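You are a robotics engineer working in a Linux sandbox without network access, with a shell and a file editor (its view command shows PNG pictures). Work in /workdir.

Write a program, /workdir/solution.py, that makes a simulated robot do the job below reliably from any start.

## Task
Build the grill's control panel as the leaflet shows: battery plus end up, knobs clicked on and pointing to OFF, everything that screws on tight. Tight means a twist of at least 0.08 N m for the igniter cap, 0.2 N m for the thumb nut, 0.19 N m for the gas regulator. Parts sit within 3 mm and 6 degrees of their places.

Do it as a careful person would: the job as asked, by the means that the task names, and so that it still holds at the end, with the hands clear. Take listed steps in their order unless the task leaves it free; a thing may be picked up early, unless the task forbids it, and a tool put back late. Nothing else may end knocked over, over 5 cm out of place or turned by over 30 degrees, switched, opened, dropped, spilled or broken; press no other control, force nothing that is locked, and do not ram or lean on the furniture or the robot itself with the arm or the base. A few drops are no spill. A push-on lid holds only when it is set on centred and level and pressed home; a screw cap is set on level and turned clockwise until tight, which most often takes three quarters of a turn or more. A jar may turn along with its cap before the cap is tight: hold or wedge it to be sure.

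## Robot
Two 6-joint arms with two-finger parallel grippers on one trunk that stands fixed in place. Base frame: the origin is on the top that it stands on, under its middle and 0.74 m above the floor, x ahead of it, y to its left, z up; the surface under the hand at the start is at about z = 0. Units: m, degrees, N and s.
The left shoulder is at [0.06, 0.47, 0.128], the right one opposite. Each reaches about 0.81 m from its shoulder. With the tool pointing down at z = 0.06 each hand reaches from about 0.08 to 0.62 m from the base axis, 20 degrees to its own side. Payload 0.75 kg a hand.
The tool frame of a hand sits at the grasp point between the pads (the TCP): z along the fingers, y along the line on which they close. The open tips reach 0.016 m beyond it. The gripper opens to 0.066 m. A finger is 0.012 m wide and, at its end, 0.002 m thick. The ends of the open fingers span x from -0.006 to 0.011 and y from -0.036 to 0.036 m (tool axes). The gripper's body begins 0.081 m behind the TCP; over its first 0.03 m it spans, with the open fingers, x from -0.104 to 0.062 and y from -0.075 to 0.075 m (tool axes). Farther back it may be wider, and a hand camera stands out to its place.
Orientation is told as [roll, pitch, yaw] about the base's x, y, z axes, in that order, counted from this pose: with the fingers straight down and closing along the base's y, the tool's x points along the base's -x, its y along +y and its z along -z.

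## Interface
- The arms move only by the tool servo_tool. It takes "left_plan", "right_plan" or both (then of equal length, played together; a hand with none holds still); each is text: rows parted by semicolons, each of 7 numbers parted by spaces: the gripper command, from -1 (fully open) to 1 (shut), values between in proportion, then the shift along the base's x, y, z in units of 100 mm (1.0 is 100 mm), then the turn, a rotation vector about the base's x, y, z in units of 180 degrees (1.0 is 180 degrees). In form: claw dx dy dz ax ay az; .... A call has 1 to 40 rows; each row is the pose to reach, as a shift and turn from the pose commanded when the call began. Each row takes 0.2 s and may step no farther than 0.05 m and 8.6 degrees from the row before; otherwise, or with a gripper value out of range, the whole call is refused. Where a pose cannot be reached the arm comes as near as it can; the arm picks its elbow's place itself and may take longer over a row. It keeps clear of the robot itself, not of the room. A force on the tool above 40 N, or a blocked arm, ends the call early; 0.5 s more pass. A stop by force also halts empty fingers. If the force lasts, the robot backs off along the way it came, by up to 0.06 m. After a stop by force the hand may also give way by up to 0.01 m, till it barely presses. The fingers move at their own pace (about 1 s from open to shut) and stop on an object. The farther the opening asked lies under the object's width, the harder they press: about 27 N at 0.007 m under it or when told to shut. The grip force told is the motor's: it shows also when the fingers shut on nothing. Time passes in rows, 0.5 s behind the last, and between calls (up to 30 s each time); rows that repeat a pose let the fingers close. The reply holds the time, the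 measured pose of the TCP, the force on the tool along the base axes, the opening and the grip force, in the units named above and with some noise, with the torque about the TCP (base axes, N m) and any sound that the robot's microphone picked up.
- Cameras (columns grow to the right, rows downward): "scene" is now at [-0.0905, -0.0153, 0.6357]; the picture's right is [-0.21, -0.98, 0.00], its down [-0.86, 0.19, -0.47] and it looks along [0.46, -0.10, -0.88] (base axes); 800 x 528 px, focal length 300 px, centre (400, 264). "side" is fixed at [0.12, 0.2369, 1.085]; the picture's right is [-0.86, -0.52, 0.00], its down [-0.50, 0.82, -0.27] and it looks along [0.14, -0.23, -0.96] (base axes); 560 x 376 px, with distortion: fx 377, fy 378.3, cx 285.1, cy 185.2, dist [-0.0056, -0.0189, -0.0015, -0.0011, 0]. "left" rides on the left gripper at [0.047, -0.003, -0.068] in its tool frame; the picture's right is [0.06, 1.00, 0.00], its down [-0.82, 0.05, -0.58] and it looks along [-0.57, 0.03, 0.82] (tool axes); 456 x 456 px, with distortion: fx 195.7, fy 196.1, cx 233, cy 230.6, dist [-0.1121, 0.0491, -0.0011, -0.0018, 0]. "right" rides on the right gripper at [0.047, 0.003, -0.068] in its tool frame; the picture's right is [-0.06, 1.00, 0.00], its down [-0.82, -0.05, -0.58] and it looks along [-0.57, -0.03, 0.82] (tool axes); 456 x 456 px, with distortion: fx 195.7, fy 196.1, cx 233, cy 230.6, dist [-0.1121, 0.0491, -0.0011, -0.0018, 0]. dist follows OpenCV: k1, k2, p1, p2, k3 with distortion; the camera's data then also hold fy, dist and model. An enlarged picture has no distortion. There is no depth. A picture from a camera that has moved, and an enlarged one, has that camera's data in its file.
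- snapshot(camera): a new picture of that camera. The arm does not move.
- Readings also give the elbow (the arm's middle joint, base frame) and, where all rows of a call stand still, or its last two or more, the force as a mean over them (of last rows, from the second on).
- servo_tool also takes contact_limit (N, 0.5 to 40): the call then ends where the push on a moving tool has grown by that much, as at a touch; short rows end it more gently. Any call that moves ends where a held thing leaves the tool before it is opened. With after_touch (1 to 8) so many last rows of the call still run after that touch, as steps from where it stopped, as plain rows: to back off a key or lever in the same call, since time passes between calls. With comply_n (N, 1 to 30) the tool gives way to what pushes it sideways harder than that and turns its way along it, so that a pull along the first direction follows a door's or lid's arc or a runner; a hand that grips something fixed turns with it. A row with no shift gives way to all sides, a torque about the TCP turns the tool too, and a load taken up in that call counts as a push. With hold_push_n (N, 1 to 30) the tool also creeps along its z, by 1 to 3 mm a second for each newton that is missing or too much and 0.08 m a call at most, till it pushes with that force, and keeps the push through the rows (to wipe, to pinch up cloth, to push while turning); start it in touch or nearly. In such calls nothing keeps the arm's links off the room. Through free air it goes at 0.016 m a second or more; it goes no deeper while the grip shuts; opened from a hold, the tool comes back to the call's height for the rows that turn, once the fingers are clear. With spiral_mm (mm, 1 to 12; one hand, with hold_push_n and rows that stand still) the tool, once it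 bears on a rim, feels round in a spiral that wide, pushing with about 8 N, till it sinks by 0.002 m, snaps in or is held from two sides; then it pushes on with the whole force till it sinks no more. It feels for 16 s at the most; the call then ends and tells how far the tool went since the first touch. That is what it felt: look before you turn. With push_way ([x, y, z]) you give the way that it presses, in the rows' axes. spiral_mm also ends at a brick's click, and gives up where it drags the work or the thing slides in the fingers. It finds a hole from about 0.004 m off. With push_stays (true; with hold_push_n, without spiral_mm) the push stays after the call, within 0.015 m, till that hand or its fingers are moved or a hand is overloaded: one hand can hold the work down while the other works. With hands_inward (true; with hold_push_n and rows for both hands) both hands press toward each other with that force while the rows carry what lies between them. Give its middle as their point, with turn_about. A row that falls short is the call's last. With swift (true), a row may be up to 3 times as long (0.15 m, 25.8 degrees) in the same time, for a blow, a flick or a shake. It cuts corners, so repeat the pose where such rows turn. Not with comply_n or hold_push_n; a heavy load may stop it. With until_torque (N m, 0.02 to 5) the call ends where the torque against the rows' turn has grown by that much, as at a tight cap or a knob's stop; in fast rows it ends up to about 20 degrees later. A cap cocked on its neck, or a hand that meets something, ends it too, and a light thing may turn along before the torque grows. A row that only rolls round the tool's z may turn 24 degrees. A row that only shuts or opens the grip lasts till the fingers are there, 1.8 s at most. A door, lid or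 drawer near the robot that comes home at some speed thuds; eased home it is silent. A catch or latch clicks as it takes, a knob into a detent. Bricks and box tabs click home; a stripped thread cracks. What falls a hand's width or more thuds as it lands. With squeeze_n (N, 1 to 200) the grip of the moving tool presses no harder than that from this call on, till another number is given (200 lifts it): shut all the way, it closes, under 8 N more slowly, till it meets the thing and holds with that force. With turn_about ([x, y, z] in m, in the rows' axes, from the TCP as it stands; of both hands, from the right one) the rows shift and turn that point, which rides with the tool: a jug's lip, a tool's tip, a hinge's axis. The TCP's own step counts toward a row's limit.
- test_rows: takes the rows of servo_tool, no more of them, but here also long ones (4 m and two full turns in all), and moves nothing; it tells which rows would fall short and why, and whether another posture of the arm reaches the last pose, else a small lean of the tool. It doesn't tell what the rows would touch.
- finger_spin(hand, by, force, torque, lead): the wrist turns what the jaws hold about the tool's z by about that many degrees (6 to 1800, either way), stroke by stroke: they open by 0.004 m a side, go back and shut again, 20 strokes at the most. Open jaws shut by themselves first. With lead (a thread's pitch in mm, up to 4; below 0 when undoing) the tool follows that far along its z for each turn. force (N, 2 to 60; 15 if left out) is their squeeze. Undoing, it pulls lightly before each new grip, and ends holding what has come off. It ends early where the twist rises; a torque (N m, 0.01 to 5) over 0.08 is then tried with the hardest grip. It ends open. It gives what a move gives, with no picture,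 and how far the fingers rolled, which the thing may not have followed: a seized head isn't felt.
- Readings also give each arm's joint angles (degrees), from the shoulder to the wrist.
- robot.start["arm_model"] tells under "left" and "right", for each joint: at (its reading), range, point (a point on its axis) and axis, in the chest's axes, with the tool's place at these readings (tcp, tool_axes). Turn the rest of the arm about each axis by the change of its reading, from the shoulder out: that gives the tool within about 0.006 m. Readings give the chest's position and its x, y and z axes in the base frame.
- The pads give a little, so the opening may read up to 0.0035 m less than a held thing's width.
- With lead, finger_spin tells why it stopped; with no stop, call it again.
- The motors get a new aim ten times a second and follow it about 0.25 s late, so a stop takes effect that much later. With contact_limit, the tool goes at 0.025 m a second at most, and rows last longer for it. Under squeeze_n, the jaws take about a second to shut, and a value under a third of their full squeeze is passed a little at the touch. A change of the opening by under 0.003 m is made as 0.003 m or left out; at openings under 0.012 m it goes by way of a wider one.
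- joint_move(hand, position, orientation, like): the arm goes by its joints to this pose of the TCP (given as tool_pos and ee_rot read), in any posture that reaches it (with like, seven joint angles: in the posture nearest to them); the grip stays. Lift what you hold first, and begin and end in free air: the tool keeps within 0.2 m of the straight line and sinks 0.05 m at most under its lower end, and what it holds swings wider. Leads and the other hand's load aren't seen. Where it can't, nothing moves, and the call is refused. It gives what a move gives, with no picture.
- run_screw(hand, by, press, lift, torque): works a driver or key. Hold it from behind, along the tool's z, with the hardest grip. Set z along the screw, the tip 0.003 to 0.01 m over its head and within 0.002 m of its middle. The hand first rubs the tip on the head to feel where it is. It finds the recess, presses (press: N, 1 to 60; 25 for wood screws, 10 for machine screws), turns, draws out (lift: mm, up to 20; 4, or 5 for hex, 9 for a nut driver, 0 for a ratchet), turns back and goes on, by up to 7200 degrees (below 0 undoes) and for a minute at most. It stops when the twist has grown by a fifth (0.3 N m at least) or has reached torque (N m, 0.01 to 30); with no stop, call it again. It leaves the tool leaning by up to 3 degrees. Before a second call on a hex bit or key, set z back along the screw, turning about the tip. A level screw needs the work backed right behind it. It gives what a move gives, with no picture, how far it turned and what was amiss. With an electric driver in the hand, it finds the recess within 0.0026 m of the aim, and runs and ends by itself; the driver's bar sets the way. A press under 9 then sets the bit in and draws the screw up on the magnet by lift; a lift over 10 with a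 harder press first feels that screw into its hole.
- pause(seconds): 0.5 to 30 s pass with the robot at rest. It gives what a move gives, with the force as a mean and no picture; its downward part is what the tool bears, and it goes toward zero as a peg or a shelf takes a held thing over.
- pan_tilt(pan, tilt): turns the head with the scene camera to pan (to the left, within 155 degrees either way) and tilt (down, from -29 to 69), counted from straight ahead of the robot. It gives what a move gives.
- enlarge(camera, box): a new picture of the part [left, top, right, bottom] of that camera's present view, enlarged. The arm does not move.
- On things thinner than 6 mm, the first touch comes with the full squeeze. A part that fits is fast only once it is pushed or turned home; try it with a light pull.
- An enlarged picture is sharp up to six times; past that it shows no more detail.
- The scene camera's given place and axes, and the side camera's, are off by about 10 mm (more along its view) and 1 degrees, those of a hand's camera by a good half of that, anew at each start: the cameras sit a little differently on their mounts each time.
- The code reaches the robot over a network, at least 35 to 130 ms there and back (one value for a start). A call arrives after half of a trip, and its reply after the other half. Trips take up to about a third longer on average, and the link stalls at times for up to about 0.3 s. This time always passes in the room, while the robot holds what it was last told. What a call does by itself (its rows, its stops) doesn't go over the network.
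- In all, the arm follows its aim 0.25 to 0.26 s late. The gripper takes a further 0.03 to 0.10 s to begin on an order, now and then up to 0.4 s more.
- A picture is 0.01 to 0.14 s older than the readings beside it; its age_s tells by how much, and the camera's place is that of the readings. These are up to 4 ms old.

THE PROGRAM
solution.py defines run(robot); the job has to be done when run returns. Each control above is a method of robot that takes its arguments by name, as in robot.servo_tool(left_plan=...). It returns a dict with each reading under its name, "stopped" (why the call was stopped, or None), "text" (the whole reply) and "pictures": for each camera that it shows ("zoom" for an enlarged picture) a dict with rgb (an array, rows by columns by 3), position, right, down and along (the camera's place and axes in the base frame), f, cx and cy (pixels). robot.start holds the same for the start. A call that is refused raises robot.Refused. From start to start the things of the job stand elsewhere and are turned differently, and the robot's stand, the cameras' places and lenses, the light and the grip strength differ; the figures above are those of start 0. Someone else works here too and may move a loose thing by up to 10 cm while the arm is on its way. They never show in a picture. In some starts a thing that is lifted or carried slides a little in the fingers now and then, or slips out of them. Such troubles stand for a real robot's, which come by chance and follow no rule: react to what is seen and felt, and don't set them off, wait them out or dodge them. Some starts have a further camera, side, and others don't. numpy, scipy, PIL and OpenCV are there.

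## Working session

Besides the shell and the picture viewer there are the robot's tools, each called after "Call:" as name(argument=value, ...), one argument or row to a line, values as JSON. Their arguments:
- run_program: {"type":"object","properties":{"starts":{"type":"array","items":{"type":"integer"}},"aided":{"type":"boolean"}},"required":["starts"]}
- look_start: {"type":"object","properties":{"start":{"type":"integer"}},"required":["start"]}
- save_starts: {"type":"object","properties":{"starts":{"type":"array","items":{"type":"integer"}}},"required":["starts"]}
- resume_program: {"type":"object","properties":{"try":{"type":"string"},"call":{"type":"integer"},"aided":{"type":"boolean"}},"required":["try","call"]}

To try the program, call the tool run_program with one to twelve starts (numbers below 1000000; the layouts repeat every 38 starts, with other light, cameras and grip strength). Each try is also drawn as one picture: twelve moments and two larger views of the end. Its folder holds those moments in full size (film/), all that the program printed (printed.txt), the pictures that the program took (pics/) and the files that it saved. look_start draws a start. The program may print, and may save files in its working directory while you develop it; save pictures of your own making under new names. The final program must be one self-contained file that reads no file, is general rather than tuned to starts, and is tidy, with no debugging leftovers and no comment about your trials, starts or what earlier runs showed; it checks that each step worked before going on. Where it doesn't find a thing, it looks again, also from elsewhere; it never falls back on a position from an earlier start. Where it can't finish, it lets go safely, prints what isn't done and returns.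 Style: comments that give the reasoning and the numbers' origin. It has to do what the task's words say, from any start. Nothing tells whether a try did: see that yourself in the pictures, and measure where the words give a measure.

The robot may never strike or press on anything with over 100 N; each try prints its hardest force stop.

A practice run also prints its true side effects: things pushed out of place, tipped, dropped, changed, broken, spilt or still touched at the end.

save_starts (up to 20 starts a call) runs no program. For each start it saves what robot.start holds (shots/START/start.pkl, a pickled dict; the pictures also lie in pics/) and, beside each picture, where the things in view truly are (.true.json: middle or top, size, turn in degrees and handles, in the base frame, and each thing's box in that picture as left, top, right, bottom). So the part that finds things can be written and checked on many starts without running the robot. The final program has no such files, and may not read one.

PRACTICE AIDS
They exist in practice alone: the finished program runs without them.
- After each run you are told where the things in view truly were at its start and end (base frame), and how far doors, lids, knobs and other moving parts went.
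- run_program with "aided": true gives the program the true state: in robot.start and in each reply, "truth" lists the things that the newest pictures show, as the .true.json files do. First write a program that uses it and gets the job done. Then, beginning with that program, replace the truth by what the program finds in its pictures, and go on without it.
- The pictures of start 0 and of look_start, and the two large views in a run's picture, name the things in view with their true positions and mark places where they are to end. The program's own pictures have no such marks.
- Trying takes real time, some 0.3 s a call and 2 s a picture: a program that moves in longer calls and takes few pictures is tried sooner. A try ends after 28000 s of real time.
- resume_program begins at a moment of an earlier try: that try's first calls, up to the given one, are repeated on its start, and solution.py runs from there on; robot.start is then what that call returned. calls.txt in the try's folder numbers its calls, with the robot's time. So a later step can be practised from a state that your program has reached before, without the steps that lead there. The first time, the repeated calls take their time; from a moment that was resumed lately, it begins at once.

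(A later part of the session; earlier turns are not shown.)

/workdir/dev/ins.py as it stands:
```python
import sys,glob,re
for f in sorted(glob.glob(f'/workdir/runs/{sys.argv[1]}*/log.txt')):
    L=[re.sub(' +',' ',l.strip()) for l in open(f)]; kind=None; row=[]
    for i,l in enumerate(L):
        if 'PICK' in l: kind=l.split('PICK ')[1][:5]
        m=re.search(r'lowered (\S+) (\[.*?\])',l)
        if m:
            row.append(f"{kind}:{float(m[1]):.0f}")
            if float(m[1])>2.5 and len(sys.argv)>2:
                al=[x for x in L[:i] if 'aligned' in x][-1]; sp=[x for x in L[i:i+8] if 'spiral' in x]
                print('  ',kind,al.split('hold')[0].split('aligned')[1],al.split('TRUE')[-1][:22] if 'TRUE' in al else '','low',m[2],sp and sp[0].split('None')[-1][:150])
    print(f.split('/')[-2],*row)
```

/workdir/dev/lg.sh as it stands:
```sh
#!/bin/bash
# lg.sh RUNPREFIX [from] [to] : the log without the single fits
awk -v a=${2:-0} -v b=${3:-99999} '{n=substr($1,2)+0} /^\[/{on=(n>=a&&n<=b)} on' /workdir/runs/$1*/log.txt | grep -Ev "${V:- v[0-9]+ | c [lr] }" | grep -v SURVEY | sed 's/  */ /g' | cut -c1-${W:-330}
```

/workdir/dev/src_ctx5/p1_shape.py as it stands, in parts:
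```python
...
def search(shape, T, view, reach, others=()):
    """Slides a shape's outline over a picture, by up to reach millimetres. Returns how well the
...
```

View /workdir/runs/036_start9/film.png

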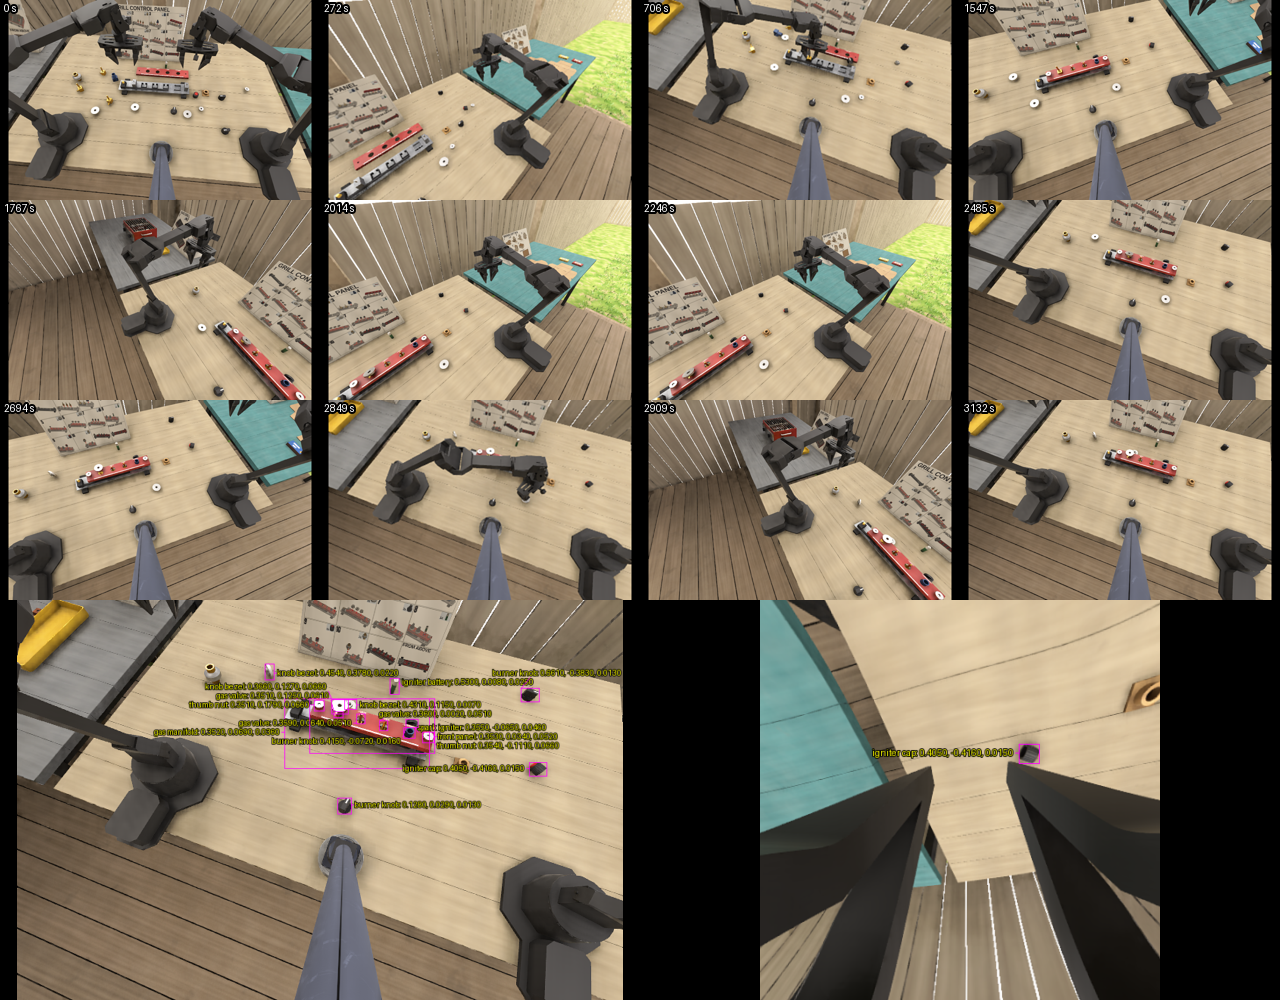

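```bash
cd /workdir; python3 dev/ins.py 034; python3 dev/ins.py 036; V=" c [lr] " W=200 dev/lg.sh 036 906 945; grep -h "inspected" runs/036*/log.txt | head -0
```

```text
034_start1 valve:0 valve:0 valve:1 ignit:1 panel:0 thumb:2 thumb:0 bezel:1 bezel:3 bezel:0 knob :0 knob :-0 knob :-0 batte:4 ignit:3 regul:2
034_start2 valve:1 valve:1 valve:1 ignit:1 panel:11 thumb:6
034_start3 valve:1 valve:1 valve:0 ignit:10 panel:1 thumb:2 thumb:1 bezel:16 bezel:4 bezel:0 knob :1 knob :0 knob :-0 batte:2 ignit:1 regul:1
034_start4 valve:1
034_start5 valve:2 valve:1 valve:1 ignit:10 panel:1 thumb:1 thumb:-0 bezel:-1 bezel:1 bezel:1 knob :0 knob :0 knob :-0 batte:1 ignit:0 regul:1
034_start6 valve:1 valve:11 valve:0 ignit:1 panel:0 thumb:2 thumb:0 bezel:-0 bezel:4 bezel:-0 knob :-1 knob :-0 knob :-0
034_start7 valve:1 valve:2 valve:1 ignit:3 panel:0 thumb:2 thumb:1 bezel:3 bezel:1 bezel:-1 knob :-0 knob :-0 knob :-0 batte:3 ignit:1 regul:1
034_start8 valve:1
036_start9 valve:1 valve:3 valve:2 valve:2 ignit:2 panel:1 thumb:1 thumb:2 bezel:3 bezel:3 bezel:3 bezel:6 bezel:0 bezel:22 bezel:20 bezel:20 bezel:25 bezel:19 bezel:15 bezel:23 bezel:17 bezel:17 bezel:26 bezel:19 bezel:20 bezel:-1 bezel:12 bezel:3 bezel:3
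[906] PICK bezel left final True cost 13.12 w 42 [472.6 315.3 0.9] tilt 0.53 q [ -20.4 24.8 96.1 0.5 58.9 -125.7]
[909] v145 sight sup 0.94 231 moved [ 0.6 -0.2 0.8 0.4 0.3 0.3]
[912] v146 sight sup 0.94 230 moved [ 0.3 0.1 -0.2 0. 0.4 0.4]
[916] v147 sight_held sup 0.88 205 moved [ 0.1 -0. -0.2 0.2 0.1 0. ]
[916] v148 sight_held sup 0.86 205 moved [ 6. -0. 0.2 0.2 48.3 0.1]
[916] held True [-0.7 -0. -2.9 0.2 -0.1 -0.2] w 41.3 true-est [-0.9 2.9 1. ] 0
[916] picked w 41.3 F 28.9 hold-nominal [-0.7 -0. -2.9 0.2 -0.1 -0.2]
[916] ALIGN [-57. -0. 53.] q [-49.1 24.1 86.8 0.1 69.3 -49.6]
[918] v149 sight_held sup 0.94 204 moved [-0.1 -0. 0.1 -0.5 0.1 -0. ]
[918] v150 sight_held sup 0.94 205 moved [ 5.7 -0. 0.4 -0.5 48.5 -0.2]
[918] held True [-0.8 -0. -2.7 -0.3 0. -0.2] w 41.3 true-est [ 2.2 -0.8 1.3] 1
[919] v151 sight_work sup 0.71 1453 moved [-0.6 0.1 -0.7 0.2 0.2 -0.2]
[921] v152 sight_held sup 0.92 204 moved [ 0. -0. 0. 0.1 -0.1 0. ]
[921] v153 sight_held sup 0.93 204 moved [ 6.1 0. 0.3 -0.2 48.8 -0.1]
[921] held True [-0.8 -0. -2.7 -0.2 -0.1 -0.2] w 41.3 true-est [ 2.5 -1.1 0.4] 2
[923] aligned [ 0.2 0.2 35.4 -0.3 -0.2 -0. ] hold-nominal [-0.8 -0. -2.7 -0.2 -0.1 -0.2] TRUE [-57. 1. 94.] foot 86 yaw 100 tilt 1
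[927] lowered 3.27 [ 0.2 -0.5 5.3 -0.1 -0.1 0.1] F [-1.7 -0.2 17.4]
[929] ! servo_tool {'hold_push_n': 10, 'push_way': [-0.207, 0.238, -0.949], 'spiral_mm': 3} {'the left tool went since the first touch': '[-0.0035, -0.0004, 0.0001]'}
[929] pushed z 75.28 F [3.5 2.6 8.9]
[930] lowered 2.99 [-0.1 -0. 5. -0.2 -0.5 0.7] F [-0.4 6.4 27. ]
[932] ! servo_tool {'hold_push_n': 10, 'push_way': [-0.208, 0.243, -0.947], 'spiral_mm': 3} {'the left tool went since the first touch': '[-0.0003, 0.0027, 0.0006]'}
[932] pushed z 76.12 F [ 11.9 -17.2 8.8]
[933] lowered 3.28 [ 0.5 0.4 5.3 -0.6 -0.5 -1.2] F [ 1.7 -4.1 15.3]
[935] ALIGN [-57. -0. 53.] q [-49. 23.9 87.1 -0.2 68.9 -49.4]
[937] v154 sight_held sup 0.31 204 moved [-0.6 0.2 -0.5 0.3 -0. 0. ]
[937] v155 sight_held sup 0.85 197 moved [ 2.1 -0.1 0.4 -0. 37.4 -0. ]
[937] held True [ -4.4 -0.1 -2.9 -0.2 -10.7 -0.2] w 40.6 true-est [ 1.4 -0.8 1.2] 11
[938] v156 sight_work sup 0.69 1451 moved [-1.9 2.6 -0.9 0.3 0.2 0. ]
[940] v157 sight_held sup 0.83 197 moved [ 0. -0. 0. 0. 0. 0.]
[940] v158 sight_held sup 0.88 193 moved [ 4. 0. 3.6 0.3 46. 0.2]
[940] held True [ -4.4 -0.1 -2.9 -0.2 -10.6 -0.2] w 40.6 true-est [ 1.3 -1.3 1.9] 1
[941] aligned [-0.3 0.3 33.4 0.1 -0.1 0.1] hold-nominal [ -4.4 -0.1 -2.9 -0.2 -10.6 -0.2] TRUE [-57. 1. 92.] foot 84 yaw 104 tilt 1
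[944] ! servo_tool {} (left hand): the held thing left the tool; the commanded pose i {}
[944] SETBACK the left arm fell short: stopped in row 5 (left hand): the held thing left the tool; the commanded pose is now the measured one TRUE [-51.9 6.9 83. ] foot 60 yaw 89 tilt 97
[944] RECOVER
[944] SETDOWN [460. 380.1 0.1] tilt 0.8
```

```bash
cd /workdir; cat > dev/t40.py <<'E'
import sys,glob,re,numpy as np,collections
num=lambda s:np.array(re.findall(r'-?\d+\.?\d*',s),float)
seat={'valve':20,'ignit':20,'panel':45,'thumb':59,'bezel':53,'knob ':68,'batte':30,'regul':40}
for f in sorted(sum([glob.glob(f'/workdir/runs/{a}*/log.txt') for a in sys.argv[1:]],[])):
    row=[];kind=None
    for l in open(f):
        if 'PICK' in l: kind=l.split('PICK ')[1][:5]; kind='cap' if 'igniter cap' in l else kind
        if 'aligned' in l and 'TRUE' in l:
            a=num(l.split('aligned')[1].split('hold')[0]); h=num(l.split('nominal')[1].split('TRUE')[0]); foot=float(l.split('foot ')[1].split()[0])
            row.append(f"{kind[:3]} {a[2]-(foot-seat.get(kind,62)):.1f}/{h[2]:.1f}")
    print(f.split('/')[-2],' | '.join(row))
E
python3 dev/t40.py 034 036
```

```text
034_start1 val 0.2/-0.1 | val 0.4/-1.1 | val 1.3/-0.5 | ign 2.0/-0.9 | pan 1.7/-2.5 | thu 1.6/-0.9 | thu 1.0/1.3 | bez 1.9/-0.8 | bez -0.4/-0.6 | bez 0.6/-1.0 | kno 0.7/-2.0 | kno 0.6/-0.9 | kno 0.6/-0.3 | bat 5.4/-0.8 | cap 3.4/-0.6
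034_start2 val 1.1/-2.2 | val 1.1/1.8 | val 1.7/-0.3 | ign 1.4/1.0 | pan 2.0/-1.0 | thu 1.5/-0.7 | thu 1.7/0.3
034_start3 val 1.2/-0.6 | val 1.2/-1.4 | val 0.4/0.5 | ign 0.8/-0.4 | pan 2.1/0.2 | thu 2.2/-0.5 | thu 1.6/-2.3 | bez 0.8/-1.1 | bez 1.0/-1.9 | bez 2.2/-0.1 | kno 2.1/-1.1 | kno 0.8/-0.9 | kno 0.5/0.1 | bat 1.9/-0.6 | cap 0.5/0.9
034_start4 val 1.0/-1.3
034_start5 val 1.6/-0.7 | val 0.6/0.2 | val 1.1/-2.5 | ign 2.7/-0.6 | pan 1.4/0.5 | thu 1.1/-1.3 | thu 0.4/-1.3 | bez 1.0/1.8 | bez 0.8/-1.8 | bez 0.8/-0.3 | kno 1.0/0.1 | kno 1.5/4.9 | kno 0.7/-0.7 | bat 1.8/-0.6 | cap 0.2/-1.1
034_start6 val 0.8/-1.1 | val 1.5/-1.4 | val 0.7/0.1 | ign 1.8/-1.3 | pan 1.0/-2.3 | thu 3.3/2.7 | thu 2.2/0.6 | bez 0.9/-1.1 | bez 0.8/-1.2 | bez 0.6/-0.7 | kno 0.4/2.3 | kno 0.1/-0.8 | kno -0.2/0.2
034_start7 val 1.9/-0.4 | val 1.0/-1.2 | val 1.3/-0.3 | ign 3.7/0.0 | pan 3.7/1.2 | thu 2.0/-0.8 | thu 0.7/0.8 | bez 0.0/-1.2 | bez 1.4/-1.2 | bez 0.4/2.0 | kno 0.3/-1.2 | kno 0.0/0.2 | kno 0.6/-1.1 | bat 2.5/0.3 | cap 1.0/-0.1
034_start8 val 0.3/-0.3
036_start9 val 1.5/-1.3 | val 3.0/-2.0 | val 2.4/0.5 | ign 2.3/-0.6 | pan 3.7/-0.0 | thu 2.1/1.3 | thu 2.9/-1.4 | bez 2.4/-2.7 | bez 2.4/-2.9 | bez 7.3/0.6 | bez 2.3/-1.4 | bez 3.1/0.1 | bez 39.7/-0.6 | bez 1.7/-1.0 | bez 3.1/1.7 | bez 2.3/-2.3
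```

```bash
cd /workdir; V="XXXX" W=200 dev/lg.sh 036 909 928;  V="XXXX" W=200 dev/lg.sh 036 941 952
```

```text
[909] v145 sight sup 0.94 231 moved [ 0.6 -0.2 0.8 0.4 0.3 0.3]
[910] c l 2 at [469.5 319.6 37.6] cmd-read [ -2.2 -17.4 6.1 -1.7 0.2 -51.9] F [ 1.8 -0.8 3.2] w 62.4 el 94.4
[911] c l 2 at [470.1 319.9 27.4] cmd-read [ -2.7 -18. 5.3 -1.9 0.3 -52.3] F [1.7 0.1 2.7] w 62.4 el 94.9
[912] v146 sight sup 0.94 230 moved [ 0.3 0.1 -0.2 0. 0.4 0.4]
[913] c l 2 at [470. 318.8 21. ] cmd-read [ -1.8 -17.4 6.4 -2.3 0.1 -52.3] F [0.7 0. 2.9] w 62.4 el 94.9
[914] c l 1 at [469.2 318.5 18.8] cmd-read [ -1. -17.1 8.6 -2.4 -0.3 -52.2] F [-3.7 -0.6 1.7] w 41.3 el 94.9
[915] c l 5 at [468.7 318.6 26.2] cmd-read [ 2.8 -18.4 22.6 -2.4 -2. -52.1] F [ 0.4 -0.8 -5.4] w 41.3 el 94.4
[916] v147 sight_held sup 0.88 205 moved [ 0.1 -0. -0.2 0.2 0.1 0. ]
[916] v148 sight_held sup 0.86 205 moved [ 6. -0. 0.2 0.2 48.3 0.1]
[916] held True [-0.7 -0. -2.9 0.2 -0.1 -0.2] w 41.3 true-est [-0.9 2.9 1. ] 0
[916] picked w 41.3 F 28.9 hold-nominal [-0.7 -0. -2.9 0.2 -0.1 -0.2]
[916] ALIGN [-57. -0. 53.] q [-49.1 24.1 86.8 0.1 69.3 -49.6]
[917] c l 19 at [389.5 128.4 123.6] cmd-read [ -3.7 -18.9 6.9 -0.9 -0.6 -52.5] F [ 0.8 -1.2 2.8] w 41.3 el 74.4
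[918] v149 sight_held sup 0.94 204 moved [-0.1 -0. 0.1 -0.5 0.1 -0. ]
[918] v150 sight_held sup 0.94 205 moved [ 5.7 -0. 0.4 -0.5 48.5 -0.2]
[918] held True [-0.8 -0. -2.7 -0.3 0. -0.2] w 41.3 true-est [ 2.2 -0.8 1.3] 1
[919] v151 sight_work sup 0.71 1453 moved [-0.6 0.1 -0.7 0.2 0.2 -0.2]
[920] c l 5 at [357. 126.5 101.8] cmd-read [ -3.3 -18.3 13.2 -2. -0.4 -52.2] F [ 4.6 -5.4 1.3] w 41.3 el 82.4
[921] v152 sight_held sup 0.92 204 moved [ 0. -0. 0. 0.1 -0.1 0. ]
[921] v153 sight_held sup 0.93 204 moved [ 6.1 0. 0.3 -0.2 48.8 -0.1]
[921] held True [-0.8 -0. -2.7 -0.2 -0.1 -0.2] w 41.3 true-est [ 2.5 -1.1 0.4] 2
[922] c l 8 at [357.5 126.7 106.8] cmd-read [ -2.6 -17.2 9.1 -1.1 -0.9 -52.2] F [ 1.7 -2.4 1.9] w 41.3 el 83.2
[923] c l 5 at [357.6 127.5 105. ] cmd-read [ -2.7 -17.5 6.7 -1.1 -0.5 -51.9] F [ 0.8 -0.8 2.9] w 41.3 el 83.3
[923] aligned [ 0.2 0.2 35.4 -0.3 -0.2 -0. ] hold-nominal [-0.8 -0. -2.7 -0.2 -0.1 -0.2] TRUE [-57. 1. 94.] foot 86 yaw 100 tilt 1
[924] c l 6 at [357.9 127.8 93.2] cmd-read [ -3.3 -18.4 6.5 -1.2 -0.2 -52.2] F [0. 0. 2.2] w 41.3 el 84.2
[925] c l 5 at [357.6 126.8 84.6] cmd-read [ -3.4 -17.8 6.1 -1.3 -0.2 -52.3] F [ 0.2 -2.1 2.6] w 41.3 el 85.1
[926] c l 5 at [357.1 127. 75.1] cmd-read [ -2.1 -17.4 6.6 -1.3 -0.2 -52.1] F [ 0. -1.4 2.8] w 41.3 el 86.1
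[927] c l 4 at [357.7 126.8 74.9] cmd-read [ -2.7 -17.2 -0.6 -1.1 -0.2 -52.2] F [-1.7 -0.2 17.4] w 41.3 el 86.2
[927] lowered 3.27 [ 0.2 -0.5 5.3 -0.1 -0.1 0.1] F [-1.7 -0.2 17.4]
[928] c l 2 at [357.7 126.8 75. ] cmd-read [ -2.5 -17.7 6.6 -1.1 -0.3 -52.2] F [-4.7 5.2 3.1] w 41.3 el 86.2
[941] c l 4 at [355.2 129.2 103.8] cmd-read [ 2.2 -30.5 4.2 -9.4 -0.9 -47.6] F [ 1.2 -1.6 2.8] w 40.6 el 76.9
[941] aligned [-0.3 0.3 33.4 0.1 -0.1 0.1] hold-nominal [ -4.4 -0.1 -2.9 -0.2 -10.6 -0.2] TRUE [-57. 1. 92.] foot 84 yaw 104 tilt 1
[942] c l 6 at [357. 127.4 96.8] cmd-read [ 0.8 -29. -0.8 -8.7 -1.1 -47.8] F [ 2. -1.4 8.9] w 40.6 el 77.6
[943] c l 6 at [356.6 125.5 87.4] cmd-read [ 1. -27.3 -0.5 -8.2 -1.1 -47.5] F [ 3.8 -3.6 7.7] w 39.9 el 78.5
[944] ! servo_tool {} (left hand): the held thing left the tool; the commanded pose i {}
[944] c l 6 at [356.5 128. 77.8] cmd-read [ 1.9 -29.2 0.1 -9.2 -1.2 -47.7] F [-3. 3.2 0.3] w 18.2 el 79.2
[944] SETBACK the left arm fell short: stopped in row 5 (left hand): the held thing left the tool; the commanded pose is now the measured one TRUE [-51.9 6.9 83. ] foot 60 yaw 89 tilt 97
[944] RECOVER
[944] SETDOWN [460. 380.1 0.1] tilt 0.8
[945] c l 20 at [458.1 380.7 55.2] cmd-read [ 1.7 -26. -7.2 -1.4 1.9 -47.6] F [ 2. -0.4 2.8] w 11.2 el 100.7
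[946] v159 sight_held sup 0.1 148 moved [-0.3 0. -0.3 -0. -0. -0. ]
[946] v160 sight_held sup 0.44 59 moved [-0.8 -8.9 2.1 0.1 92.8 0. ]
[946] held False [ -4.4 -0.1 -2.9 -0.2 -10.6 -0.2] w 11.2 true-est [ -3.7 1.4 -17.9] 95
[947] c l 4 at [457.4 382.3 21.9] cmd-read [ 1.6 -26.5 -6.5 0.7 -7.3 -47.3] F [1.3 0.3 3.5] w 11.2 el 107.6
[948] c l 4 at [457.6 382.1 17.3] cmd-read [ 1.2 -26.4 -8.7 0.8 -7.2 -47.4] F [0.9 0. 9.8] w 11.2 el 107.9
[949] c l 2 at [457.6 382.1 17.3] cmd-read [ 1.6 -26.4 -6.6 0.9 -7.5 -47.4] F [ 1.8 -0.3 6.7] w 11.2 el 107.9
[950] c l 1 at [458.4 382.8 17.3] cmd-read [ 0.8 -27.1 -6.6 1. -7.3 -47.5] F [ 1.6 -0.3 1.2] w 51.8 el 107.9
[951] c l 4 at [456.5 383.1 32. ] cmd-read [ 7. -28.1 6.6 0.8 -9.1 -47.4] F [-0.1 -0.4 -4.8] w 51.8 el 107.0
[952] v161 sight sup 0.29 201 moved [-12.2 1.5 -1.7 0. -0. -0. ]
[952] set [-17.3 -1.3 11.2 -44.3 26.8 -91.9] tilt 45.22 TRUE [-308.3 97.4 15. ] foot -8 yaw -159 tilt 46
```

```bash
cd /workdir; for s in 1 3 6 7; do echo "== $s"; V=" v[0-9]+ | c [lr] |held" W=210 dev/lg.sh 034_start$s | awk '/PICK/{on=($0~/bezel/)} on' | grep -E "aligned|lowered|servo_tool|MOUNTED"; done; cat > dev/t41.py <<'E'
import sys,glob,re,numpy as np
num=lambda s:np.array(re.findall(r'-?\d+\.?\d*',s),float)
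out=[]
for f in sorted(sum([glob.glob(f'/workdir/runs/{a}*/log.txt') for a in sys.argv[1:]],[])):
    prev=None;pick=False;row=[]
    for l in open(f):
        if 'PICK' in l: pick=True; kind=l.split('PICK ')[1][:3]
        if re.search(r' c [lr] ',l):
            at=num(l.split('at')[1].split('cmd')[0]); w=float(l.split(' w ')[1].split()[0])
            if pick and prev is not None and w<prev[1]-3 and at[2]<70: d=at-prev[0]; row.append(f'{kind} {np.hypot(*d[:2]):.1f}/{d[2]:.1f}'); out.append(d); pick=False
            prev=at,w
    print(f.split('/')[-2],' | '.join(row))
out=np.array(out); print(out.mean(0),out.std(0))
E
python3 dev/t41.py 034 036
```

```text
== 1
[538] aligned [ 0.2 0.2 29.9 -0. 0.1 -0.2] hold-nominal [-0.3 -0. -0.8 0.1 -0. 0.2] TRUE [-58.1 1. 88. ] foot 81 yaw -131 tilt 1
[542] lowered 0.79 [-0.4 -0.7 2.8 -0.3 -0.1 -0.2] F [ 5.5 -10. 9.7]
[546] MOUNTED bezel [ 0.1 -0.4 0.6 0.2 0. 0. ] TRUE [-58. -0. 60.] foot 53 yaw -131 tilt 0
[566] aligned [ 0.3 -0.1 35.6 -0.3 -0.1 -0.2] hold-nominal [-0.2 0. -0.6 0.2 0.1 0.1] TRUE [ 5. 0.2 96. ] foot 89 yaw 20 tilt 0
[570] lowered 2.77 [ 1.1 -0.5 4.8 -0.2 -0.3 0.4] F [ 5.4 -11.8 4. ]
[572] ! servo_tool {'hold_push_n': 10, 'push_way': [0, 0, -1], 'spiral_mm': 3} {'the left tool went since the first touch': '[0.0023, -0.0042, -0.0023]'}
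[576] MOUNTED bezel [ 3.3 3.7 0.6 -0.3 0.2 -0.1] TRUE [ 8. -0.7 66. ] foot 57 yaw 42 tilt 3
[596] aligned [-0.3 -0. 35.6 0.5 -0.3 -0.1] hold-nominal [ 0.5 -0.1 -1. -0.2 0.4 -0.2] TRUE [66.1 -0.7 96. ] foot 88 yaw 71 tilt 1
[600] lowered 0.22 [ 1.1 -0.3 2.2 0.4 -0.5 0.3] F [0.9 0.8 3.1]
[604] MOUNTED bezel [-0.3 0.5 0.6 0. -0. -0. ] TRUE [67. 0.3 60. ] foot 53 yaw 73 tilt 0
== 3
[497] aligned [ 0.1 -0.1 32.8 0.1 -0.1 -0.3] hold-nominal [-1. -0.1 -1.1 -0.2 -0.2 0.3] TRUE [-58.1 1. 92. ] foot 85 yaw 45 tilt 1
[499] lowered 16.32 [ 0.3 -0.4 18.3 -0.4 -0.4 0.2] F [-0.1 -0.8 2.5]
[501] ! servo_tool {'hold_push_n': 10, 'push_way': [0, 0, -1], 'spiral_mm': 3} {'the left tool went since the first touch': '[0.0004, 0.0015, 0.0004]'}
[505] MOUNTED bezel [-2.4 0.2 0.2 0. -0.1 0. ] TRUE [-59. -0.1 63. ] foot 52 yaw 45 tilt 9
[531] aligned [-0.5 -0.2 31. -0.1 -0.2 0.2] hold-nominal [ 0.2 -0.1 -1.9 -0. 1.4 -0.1] TRUE [ 5. 1.2 90. ] foot 83 yaw -88 tilt 1
[535] lowered 3.92 [-1.3 0.7 5.9 0.3 -0.2 0.4] F [ 0.6 3.4 14.1]
[537] ! servo_tool {'hold_push_n': 10, 'push_way': [0, 0, -1], 'spiral_mm': 3} {'the right tool went since the first touch': '[-0.0005, -0.0024, 0.0008]'}
[541] MOUNTED bezel [ 2. 1.3 0.1 -0. 0.1 -0. ] TRUE [ 6. 0.2 63. ] foot 52 yaw -85 tilt 8
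[600] aligned [ 0. -0.7 31.2 -0.2 -0.1 0.3] hold-nominal [ 0.3 -0. -0.1 0.2 -3.7 -0.1] TRUE [67. 0.3 91. ] foot 82 yaw 158 tilt 4
[604] lowered 0.44 [-0.6 -0. 2.4 0. -0.1 -0.3] F [-5. 10.3 3.6]
[608] MOUNTED bezel [ 0.9 -0.8 0.7 0. -0. 0. ] TRUE [67.1 -0.7 60. ] foot 53 yaw 157 tilt 0
== 6
[557] aligned [-0.2 0.1 33.9 0.2 -0.2 0.1] hold-nominal [-0.5 -0.1 -1.1 -0.1 -0. 0.3] TRUE [-58. 0. 93.] foot 86 yaw 125 tilt 1
[561] lowered -0.1 [-0.6 -0.1 1.9 -0. 0.3 -0.1] F [-0.6 2. 12.4]
[565] MOUNTED bezel [ 0.2 -0.1 0.5 0.2 0.1 0. ] TRUE [-57. 0. 60.] foot 53 yaw 125 tilt 0
[583] aligned [ 0.1 0.3 31.8 0.1 -0.1 0.1] hold-nominal [ 0.2 -0.1 -1.2 -0.2 -0.1 -0.2] TRUE [ 5. 0. 92.] foot 84 yaw -121 tilt 1
[587] lowered 3.74 [-0.5 -1.9 5.7 -0.7 -0.1 -0.2] F [ 1.5 -4.1 10.4]
[593] MOUNTED bezel [-1.5 -1.4 0.4 0.1 0. -0. ] TRUE [ 4. -2. 60.] foot 53 yaw -121 tilt 0
[613] aligned [ 0.4 0.4 36.6 0.2 -0.4 0.1] hold-nominal [ 0.7 -0.1 -0.7 -0.2 0.1 -0.2] TRUE [67. 1. 96.] foot 89 yaw -67 tilt 1
[617] lowered -0.12 [-0.2 -0. 1.9 0.2 -0.1 -0.1] F [ 1.7 1.6 11.8]
[621] MOUNTED bezel [-0.4 0.2 0.6 0.2 -0. -0. ] TRUE [67. 0. 60.] foot 53 yaw -67 tilt 0
== 7
[464] aligned [-0. -0.1 35. -0. -0.3 0.1] hold-nominal [-0.3 -0.1 -1.2 0.1 -0.2 -0.1] TRUE [-57. 1. 96.] foot 88 yaw 27 tilt 1
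[468] lowered 2.62 [ 0.2 -1.5 4.6 -0.5 -0.2 -0.2] F [ 0.6 -0.2 10.5]
[470] ! servo_tool {'hold_push_n': 10, 'push_way': [0, 0, -1], 'spiral_mm': 3} {'the left tool went since the first touch': '[-0.0005, 0.002, -0.0024]'}
[474] MOUNTED bezel [-1.9 0.1 0.1 0. -0.1 -0. ] TRUE [-58. 0. 63.] foot 52 yaw 22 tilt 8
[494] aligned [-0.5 -0.2 33.4 0. 0.2 0.1] hold-nominal [-1.2 -0.1 -1.2 0.1 -0.1 -0.1] TRUE [ 5. 1. 92.] foot 85 yaw -122 tilt 1
[498] lowered 1.03 [-0.3 -0.8 3. -0.3 -0.1 0. ] F [ 3.2 -4.9 13.6]
[502] MOUNTED bezel [0.8 0.3 0.8 0.2 0.1 0.1] TRUE [ 6. 1. 60.] foot 53 yaw -122 tilt 0
[525] aligned [ 0.4 0.1 34.4 0. -0.3 -0.1] hold-nominal [-2.3 -0. 2. -0.2 -0.7 0.3] TRUE [67. 0. 94.] foot 87 yaw 17 tilt 1
[529] lowered -0.63 [-0.7 1.1 1.4 0.1 -0.1 0.2] F [0.2 0.7 5.8]
[533] MOUNTED bezel [-1. -0.4 0.6 0.3 0. 0.1] TRUE [66. 0. 60.] foot 53 yaw 16 tilt 0
034_start1 val 0.2/0.5 | val 0.4/-0.9 | val 0.8/-2.1 | val 0.7/-0.5 | ign 0.9/-0.7 | ign 0.8/-0.4 | pan 0.1/0.0 | thu 0.6/-1.8 | thu 0.2/-0.3 | thu 0.8/1.2 | thu 0.5/0.5 | bez 0.8/-0.9 | bez 0.8/0.1 | bez 0.7/0.0 | kno 0.9/-0.7 | kno 0.5/-1.7 | kno 0.2/-0.3 | bat 0.1/-0.5 | ign 0.3/-0.1 | reg 1.2/-0.1
034_start2 val 0.5/-0.3 | val 0.5/0.9 | val 1.0/0.2 | val 1.0/0.6 | ign 0.1/-0.1 | ign 1.4/0.0 | pan 0.9/-0.3 | thu 0.0/-0.2 | thu 0.6/-1.0 | thu 0.3/0.7
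034_start3 val 0.4/-0.3 | val 0.2/-1.0 | val 0.1/-1.0 | val 0.1/-0.1 | ign 0.1/-0.5 | pan 0.6/-0.1 | thu 1.0/-1.6 | thu 0.9/0.2 | thu 0.7/-2.7 | bez 0.5/-0.9 | bez 0.5/0.0 | bez 1.0/-1.0 | kno 1.4/-1.2 | kno 0.4/-0.9 | kno 0.3/0.3 | bat 1.0/-1.1 | ign 0.5/0.2 | reg 1.2/2.9
034_start4 val 0.2/0.1 | val 0.3/-0.2
034_start5 val 1.1/-0.5 | val 0.7/-0.1 | val 0.9/-1.9 | ign 0.7/-0.5 | pan 1.2/0.4 | thu 1.2/0.1 | thu 0.2/-0.2 | thu 0.6/-0.4 | bez 0.4/-0.6 | bez 1.1/-2.3 | bez 0.4/-0.1 | kno 1.1/0.2 | kno 0.5/0.0 | kno 0.1/-0.3 | kno 0.4/0.1 | bat 0.6/-0.8 | ign 0.1/-0.2 | reg 0.5/-0.4
034_start6 val 0.2/-0.5 | val 0.9/0.0 | val 0.7/-1.1 | val 0.5/-0.3 | ign 0.8/-1.6 | ign 1.8/-0.2 | pan 0.8/-2.0 | thu 0.5/-0.3 | thu 0.8/0.2 | thu 0.4/-0.5 | thu 0.6/-0.5 | bez 0.5/-0.8 | bez 0.1/-0.8 | bez 0.9/-1.0 | kno 0.1/-0.1 | kno 0.4/-0.5 | kno 0.4/-0.3 | bat 0.1/0.0
034_start7 val 0.5/-0.9 | val 0.0/-1.0 | val 0.2/-0.9 | ign 0.5/-1.2 | pan 1.5/0.7 | thu 0.3/-0.9 | thu 0.8/-0.5 | thu 1.3/0.0 | bez 1.3/-0.8 | bez 0.4/0.1 | bez 1.3/0.6 | kno 0.5/-1.0 | kno 1.9/-0.1 | kno 0.2/-0.7 | kno 0.9/-1.4 | bat 0.4/-0.7 | ign 0.1/0.2 | reg 0.9/0.9
034_start8 val 0.2/-0.4 | val 0.2/-1.9
036_start9 val 0.7/-1.0 | val 0.9/0.3 | val 0.5/-1.0 | val 1.1/0.9 | ign 0.1/-1.2 | ign 0.2/-0.9 | pan 0.2/0.2 | thu 0.4/-0.3 | thu 0.7/1.5 | thu 0.1/-0.3 | thu 0.1/0.0 | thu 0.3/-1.8 | bez 0.9/-2.2 | bez 0.5/-0.3 | bez 0.9/-1.4 | bez 0.4/-0.3 | bez 0.5/-1.1 | bez 0.6/-0.8 | bez 1.5/0.2
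[-0.0336 -0.0296 -0.4344] [0.51286552 0.51815426 0.79429002]
```

```bash
cd /workdir; cat > dev/t42.py <<'E'
import sys,glob,re,numpy as np
num=lambda s:np.array(re.findall(r'-?\d+\.?\d*',s),float)
rows={}
for f in sorted(sum([glob.glob(f'/workdir/runs/{a}*/log.txt') for a in sys.argv[1:]],[])):
    on=False
    for l in open(f):
        if 'PICK' in l: kind=l.split('PICK ')[1][:5]; kind='cap' if 'igniter cap' in l else kind
        if re.search(r' c [lr] ',l):
            at=num(l.split('at')[1].split('cmd')[0]); F=num(l.split(' F ')[1].split(']')[0])
            if on: seq.append(f'{at[2]-z0+h0:.0f}:{F[2]-F0[2]:.0f}({np.hypot(*(at-at0)[:2]):.1f})')
        if 'aligned' in l: on=True; h0=num(l.split('aligned')[1].split('hold')[0])[2]; z0=at[2]; at0=at; F0=F; seq=[f'{h0:.0f}']
        if 'lowered' in l and on: on=False; rows.setdefault(kind,[]).append(' '.join(seq))
for k,v in rows.items(): print(k,' | '.join(v))
E
python3 dev/t42.py 034 036
```

```text
valve 14 6:4(0.4) 0:10(0.6) | 17 2:-2(0.9) 0:8(0.5) | 15 6:2(0.8) 1:10(1.2) | 16 2:1(0.5) 1:4(1.5) | 17 3:-1(0.7) 1:6(0.7) | 16 3:0(0.3) 1:13(0.7) | 15 5:-0(0.6) 1:8(0.4) | 18 5:-0(0.9) 1:10(0.3) | 18 10:10(1.5) 0:11(1.3) | 15 5:1(1.3) 1:14(1.0) | 16 5:1(0.4) 2:14(0.2) | 17 5:1(1.1) 1:9(1.3) | 14 7:3(0.6) 1:9(0.8) | 17 5:1(0.2) 1:11(0.9) | 14 11:4(2.2) | 16 5:3(1.1) 0:12(1.5) | 16 4:1(0.6) 1:14(0.9) | 14 8:3(1.1) 1:8(1.5) | 15 4:0(0.2) 1:9(0.7) | 16 8:2(1.0) 1:3(1.7) | 16 4:0(1.0) 1:14(0.9) 1:12(0.9) | 17 5:1(0.4) 3:13(1.1) | 12 5:3(0.7) 2:3(0.9)
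ignit 14 1:4(1.0) 1:13(1.4) | 12 2:2(0.8) 1:16(0.9) | 15 10:10(1.3) | 17 9:13(0.2) | 13 2:5(0.4) 1:15(0.6) | 12 3:1(0.6) 3:12(0.8) | 11 2:6(1.0) 2:11(1.3)
panel 19 8:-0(0.1) 1:8(0.4) 0:11(0.5) | 20 11:6(0.8) 11:17(4.2) | 17 12:2(1.0) 4:2(0.5) 1:7(0.5) | 20 12:2(1.5) 2:1(1.5) 1:1(1.5) | 18 8:1(0.2) 0:7(0.0) 0:13(0.0) | 18 9:-2(1.0) 4:3(0.7) 0:6(0.4) | 16 7:3(1.3) 1:9(1.4) 1:8(1.4)
thumb 14 8:13(1.3) 8:12(1.3) | 14 6:10(0.5) 6:14(0.5) | 14 12:6(0.8) | 15 8:12(1.4) 7:14(1.4) | 15 7:8(0.7) 7:7(0.7) | 15 7:14(1.2) 7:14(1.1) | 14 6:6(0.4) 6:8(0.4) | 14 8:10(0.9) 8:11(0.9) | 14 7:8(1.7) 7:11(1.7) | 15 8:12(1.1) 8:14(1.1) | 14 7:8(1.3) 7:11(1.3) | 14 7:12(0.9) 7:12(0.9) | 14 8:8(1.0)
bezel 30 25:-2(0.7) 9:-3(1.2) 5:-1(0.5) 3:8(0.9) | 36 21:0(0.8) 11:-0(0.6) 8:1(1.1) 5:3(1.0) | 36 26:1(0.5) 16:1(1.0) 8:1(1.5) 2:1(1.3) | 33 24:2(0.1) 18:2(0.2) | 31 22:1(0.3) 12:2(0.6) 6:8(1.2) 6:13(1.1) | 31 19:1(1.5) 13:2(1.0) 5:2(1.2) 2:3(0.9) | 31 23:4(1.3) 14:3(1.0) 5:3(1.5) 1:7(1.2) | 33 20:1(1.6) 13:1(1.2) 3:-0(0.7) 3:10(0.4) | 38 23:1(0.1) 16:2(0.1) 6:2(1.0) 3:8(1.3) | 34 20:-1(1.4) 11:-1(1.3) 5:6(0.4) 2:10(0.3) | 32 24:-2(1.0) 16:0(0.6) 7:1(1.7) 6:9(2.1) | 37 22:0(1.7) 13:0(1.1) 4:0(1.3) 2:10(1.1) | 35 23:1(0.5) 15:2(0.2) 5:2(1.2) 4:9(1.3) | 33 21:1(1.3) 12:0(1.2) 4:-0(0.8) 3:11(0.5) | 34 22:1(0.5) 13:2(1.2) 4:3(1.2) 1:5(1.4) | 35 24:-1(0.4) 15:-0(0.7) 5:-0(0.7) 5:14(0.7) | 31 22:-1(11.3) 10:-5(18.4) 8:6(19.8) | 36 30:5(1.5) 24:7(4.7) | 37 30:6(1.7) 27:11(4.9) | 37 29:6(2.8) 25:10(6.3) | 34 28:7(2.1) | 36 25:1(1.3) 22:10(3.1) | 37 26:-1(2.1) 20:4(4.8) 14:6(8.7)
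knob  17 13:4(1.6) 2:10(1.7) | 19 7:-1(0.1) 2:8(0.6) | 19 9:1(0.3) 2:10(0.6) | 17 9:-0(1.0) 3:7(1.8) | 19 7:-0(0.7) 2:7(0.4) | 18 10:2(1.1) 2:4(1.0) | 20 12:10(0.6) 2:6(0.2) | 20 6:-3(0.1) 2:7(0.7) | 20 12:3(1.2) 2:5(0.9) | 16 6:-0(0.4) 1:4(0.2) | 20 10:1(0.1) 2:8(0.6) | 18 8:2(0.8) 2:6(2.0) | 20 8:2(0.2) 2:8(0.6) | 21 9:1(0.8) 2:9(0.5) | 19 9:1(0.5) 2:6(0.6)
batte 42 34:1(0.5) 25:1(0.3) 16:1(1.0) 7:2(1.1) 4:13(0.9) | 46 31:-0(0.0) 23:-0(0.3) 14:0(0.3) 5:-1(0.2) 2:11(0.6) | 47 35:0(0.4) 26:-1(0.5) 17:0(0.5) 7:0(0.3) 1:4(0.6) | 44 32:-1(0.5) 24:1(0.4) 15:0(0.5) 5:-0(0.8) 3:11(1.1)
cap 15 7:11(0.7) 7:15(0.7) | 16 5:8(0.4) 5:11(0.2) | 17 4:4(0.7) 4:8(0.8) | 15 8:1(0.4) 5:4(0.3)
regul 16 6:7(2.4) 6:11(1.6) | 16 5:7(0.3) 5:14(0.3) | 15 5:10(1.3) 5:15(1.3) | 16 5:8(0.9) 5:15(0.9)
```

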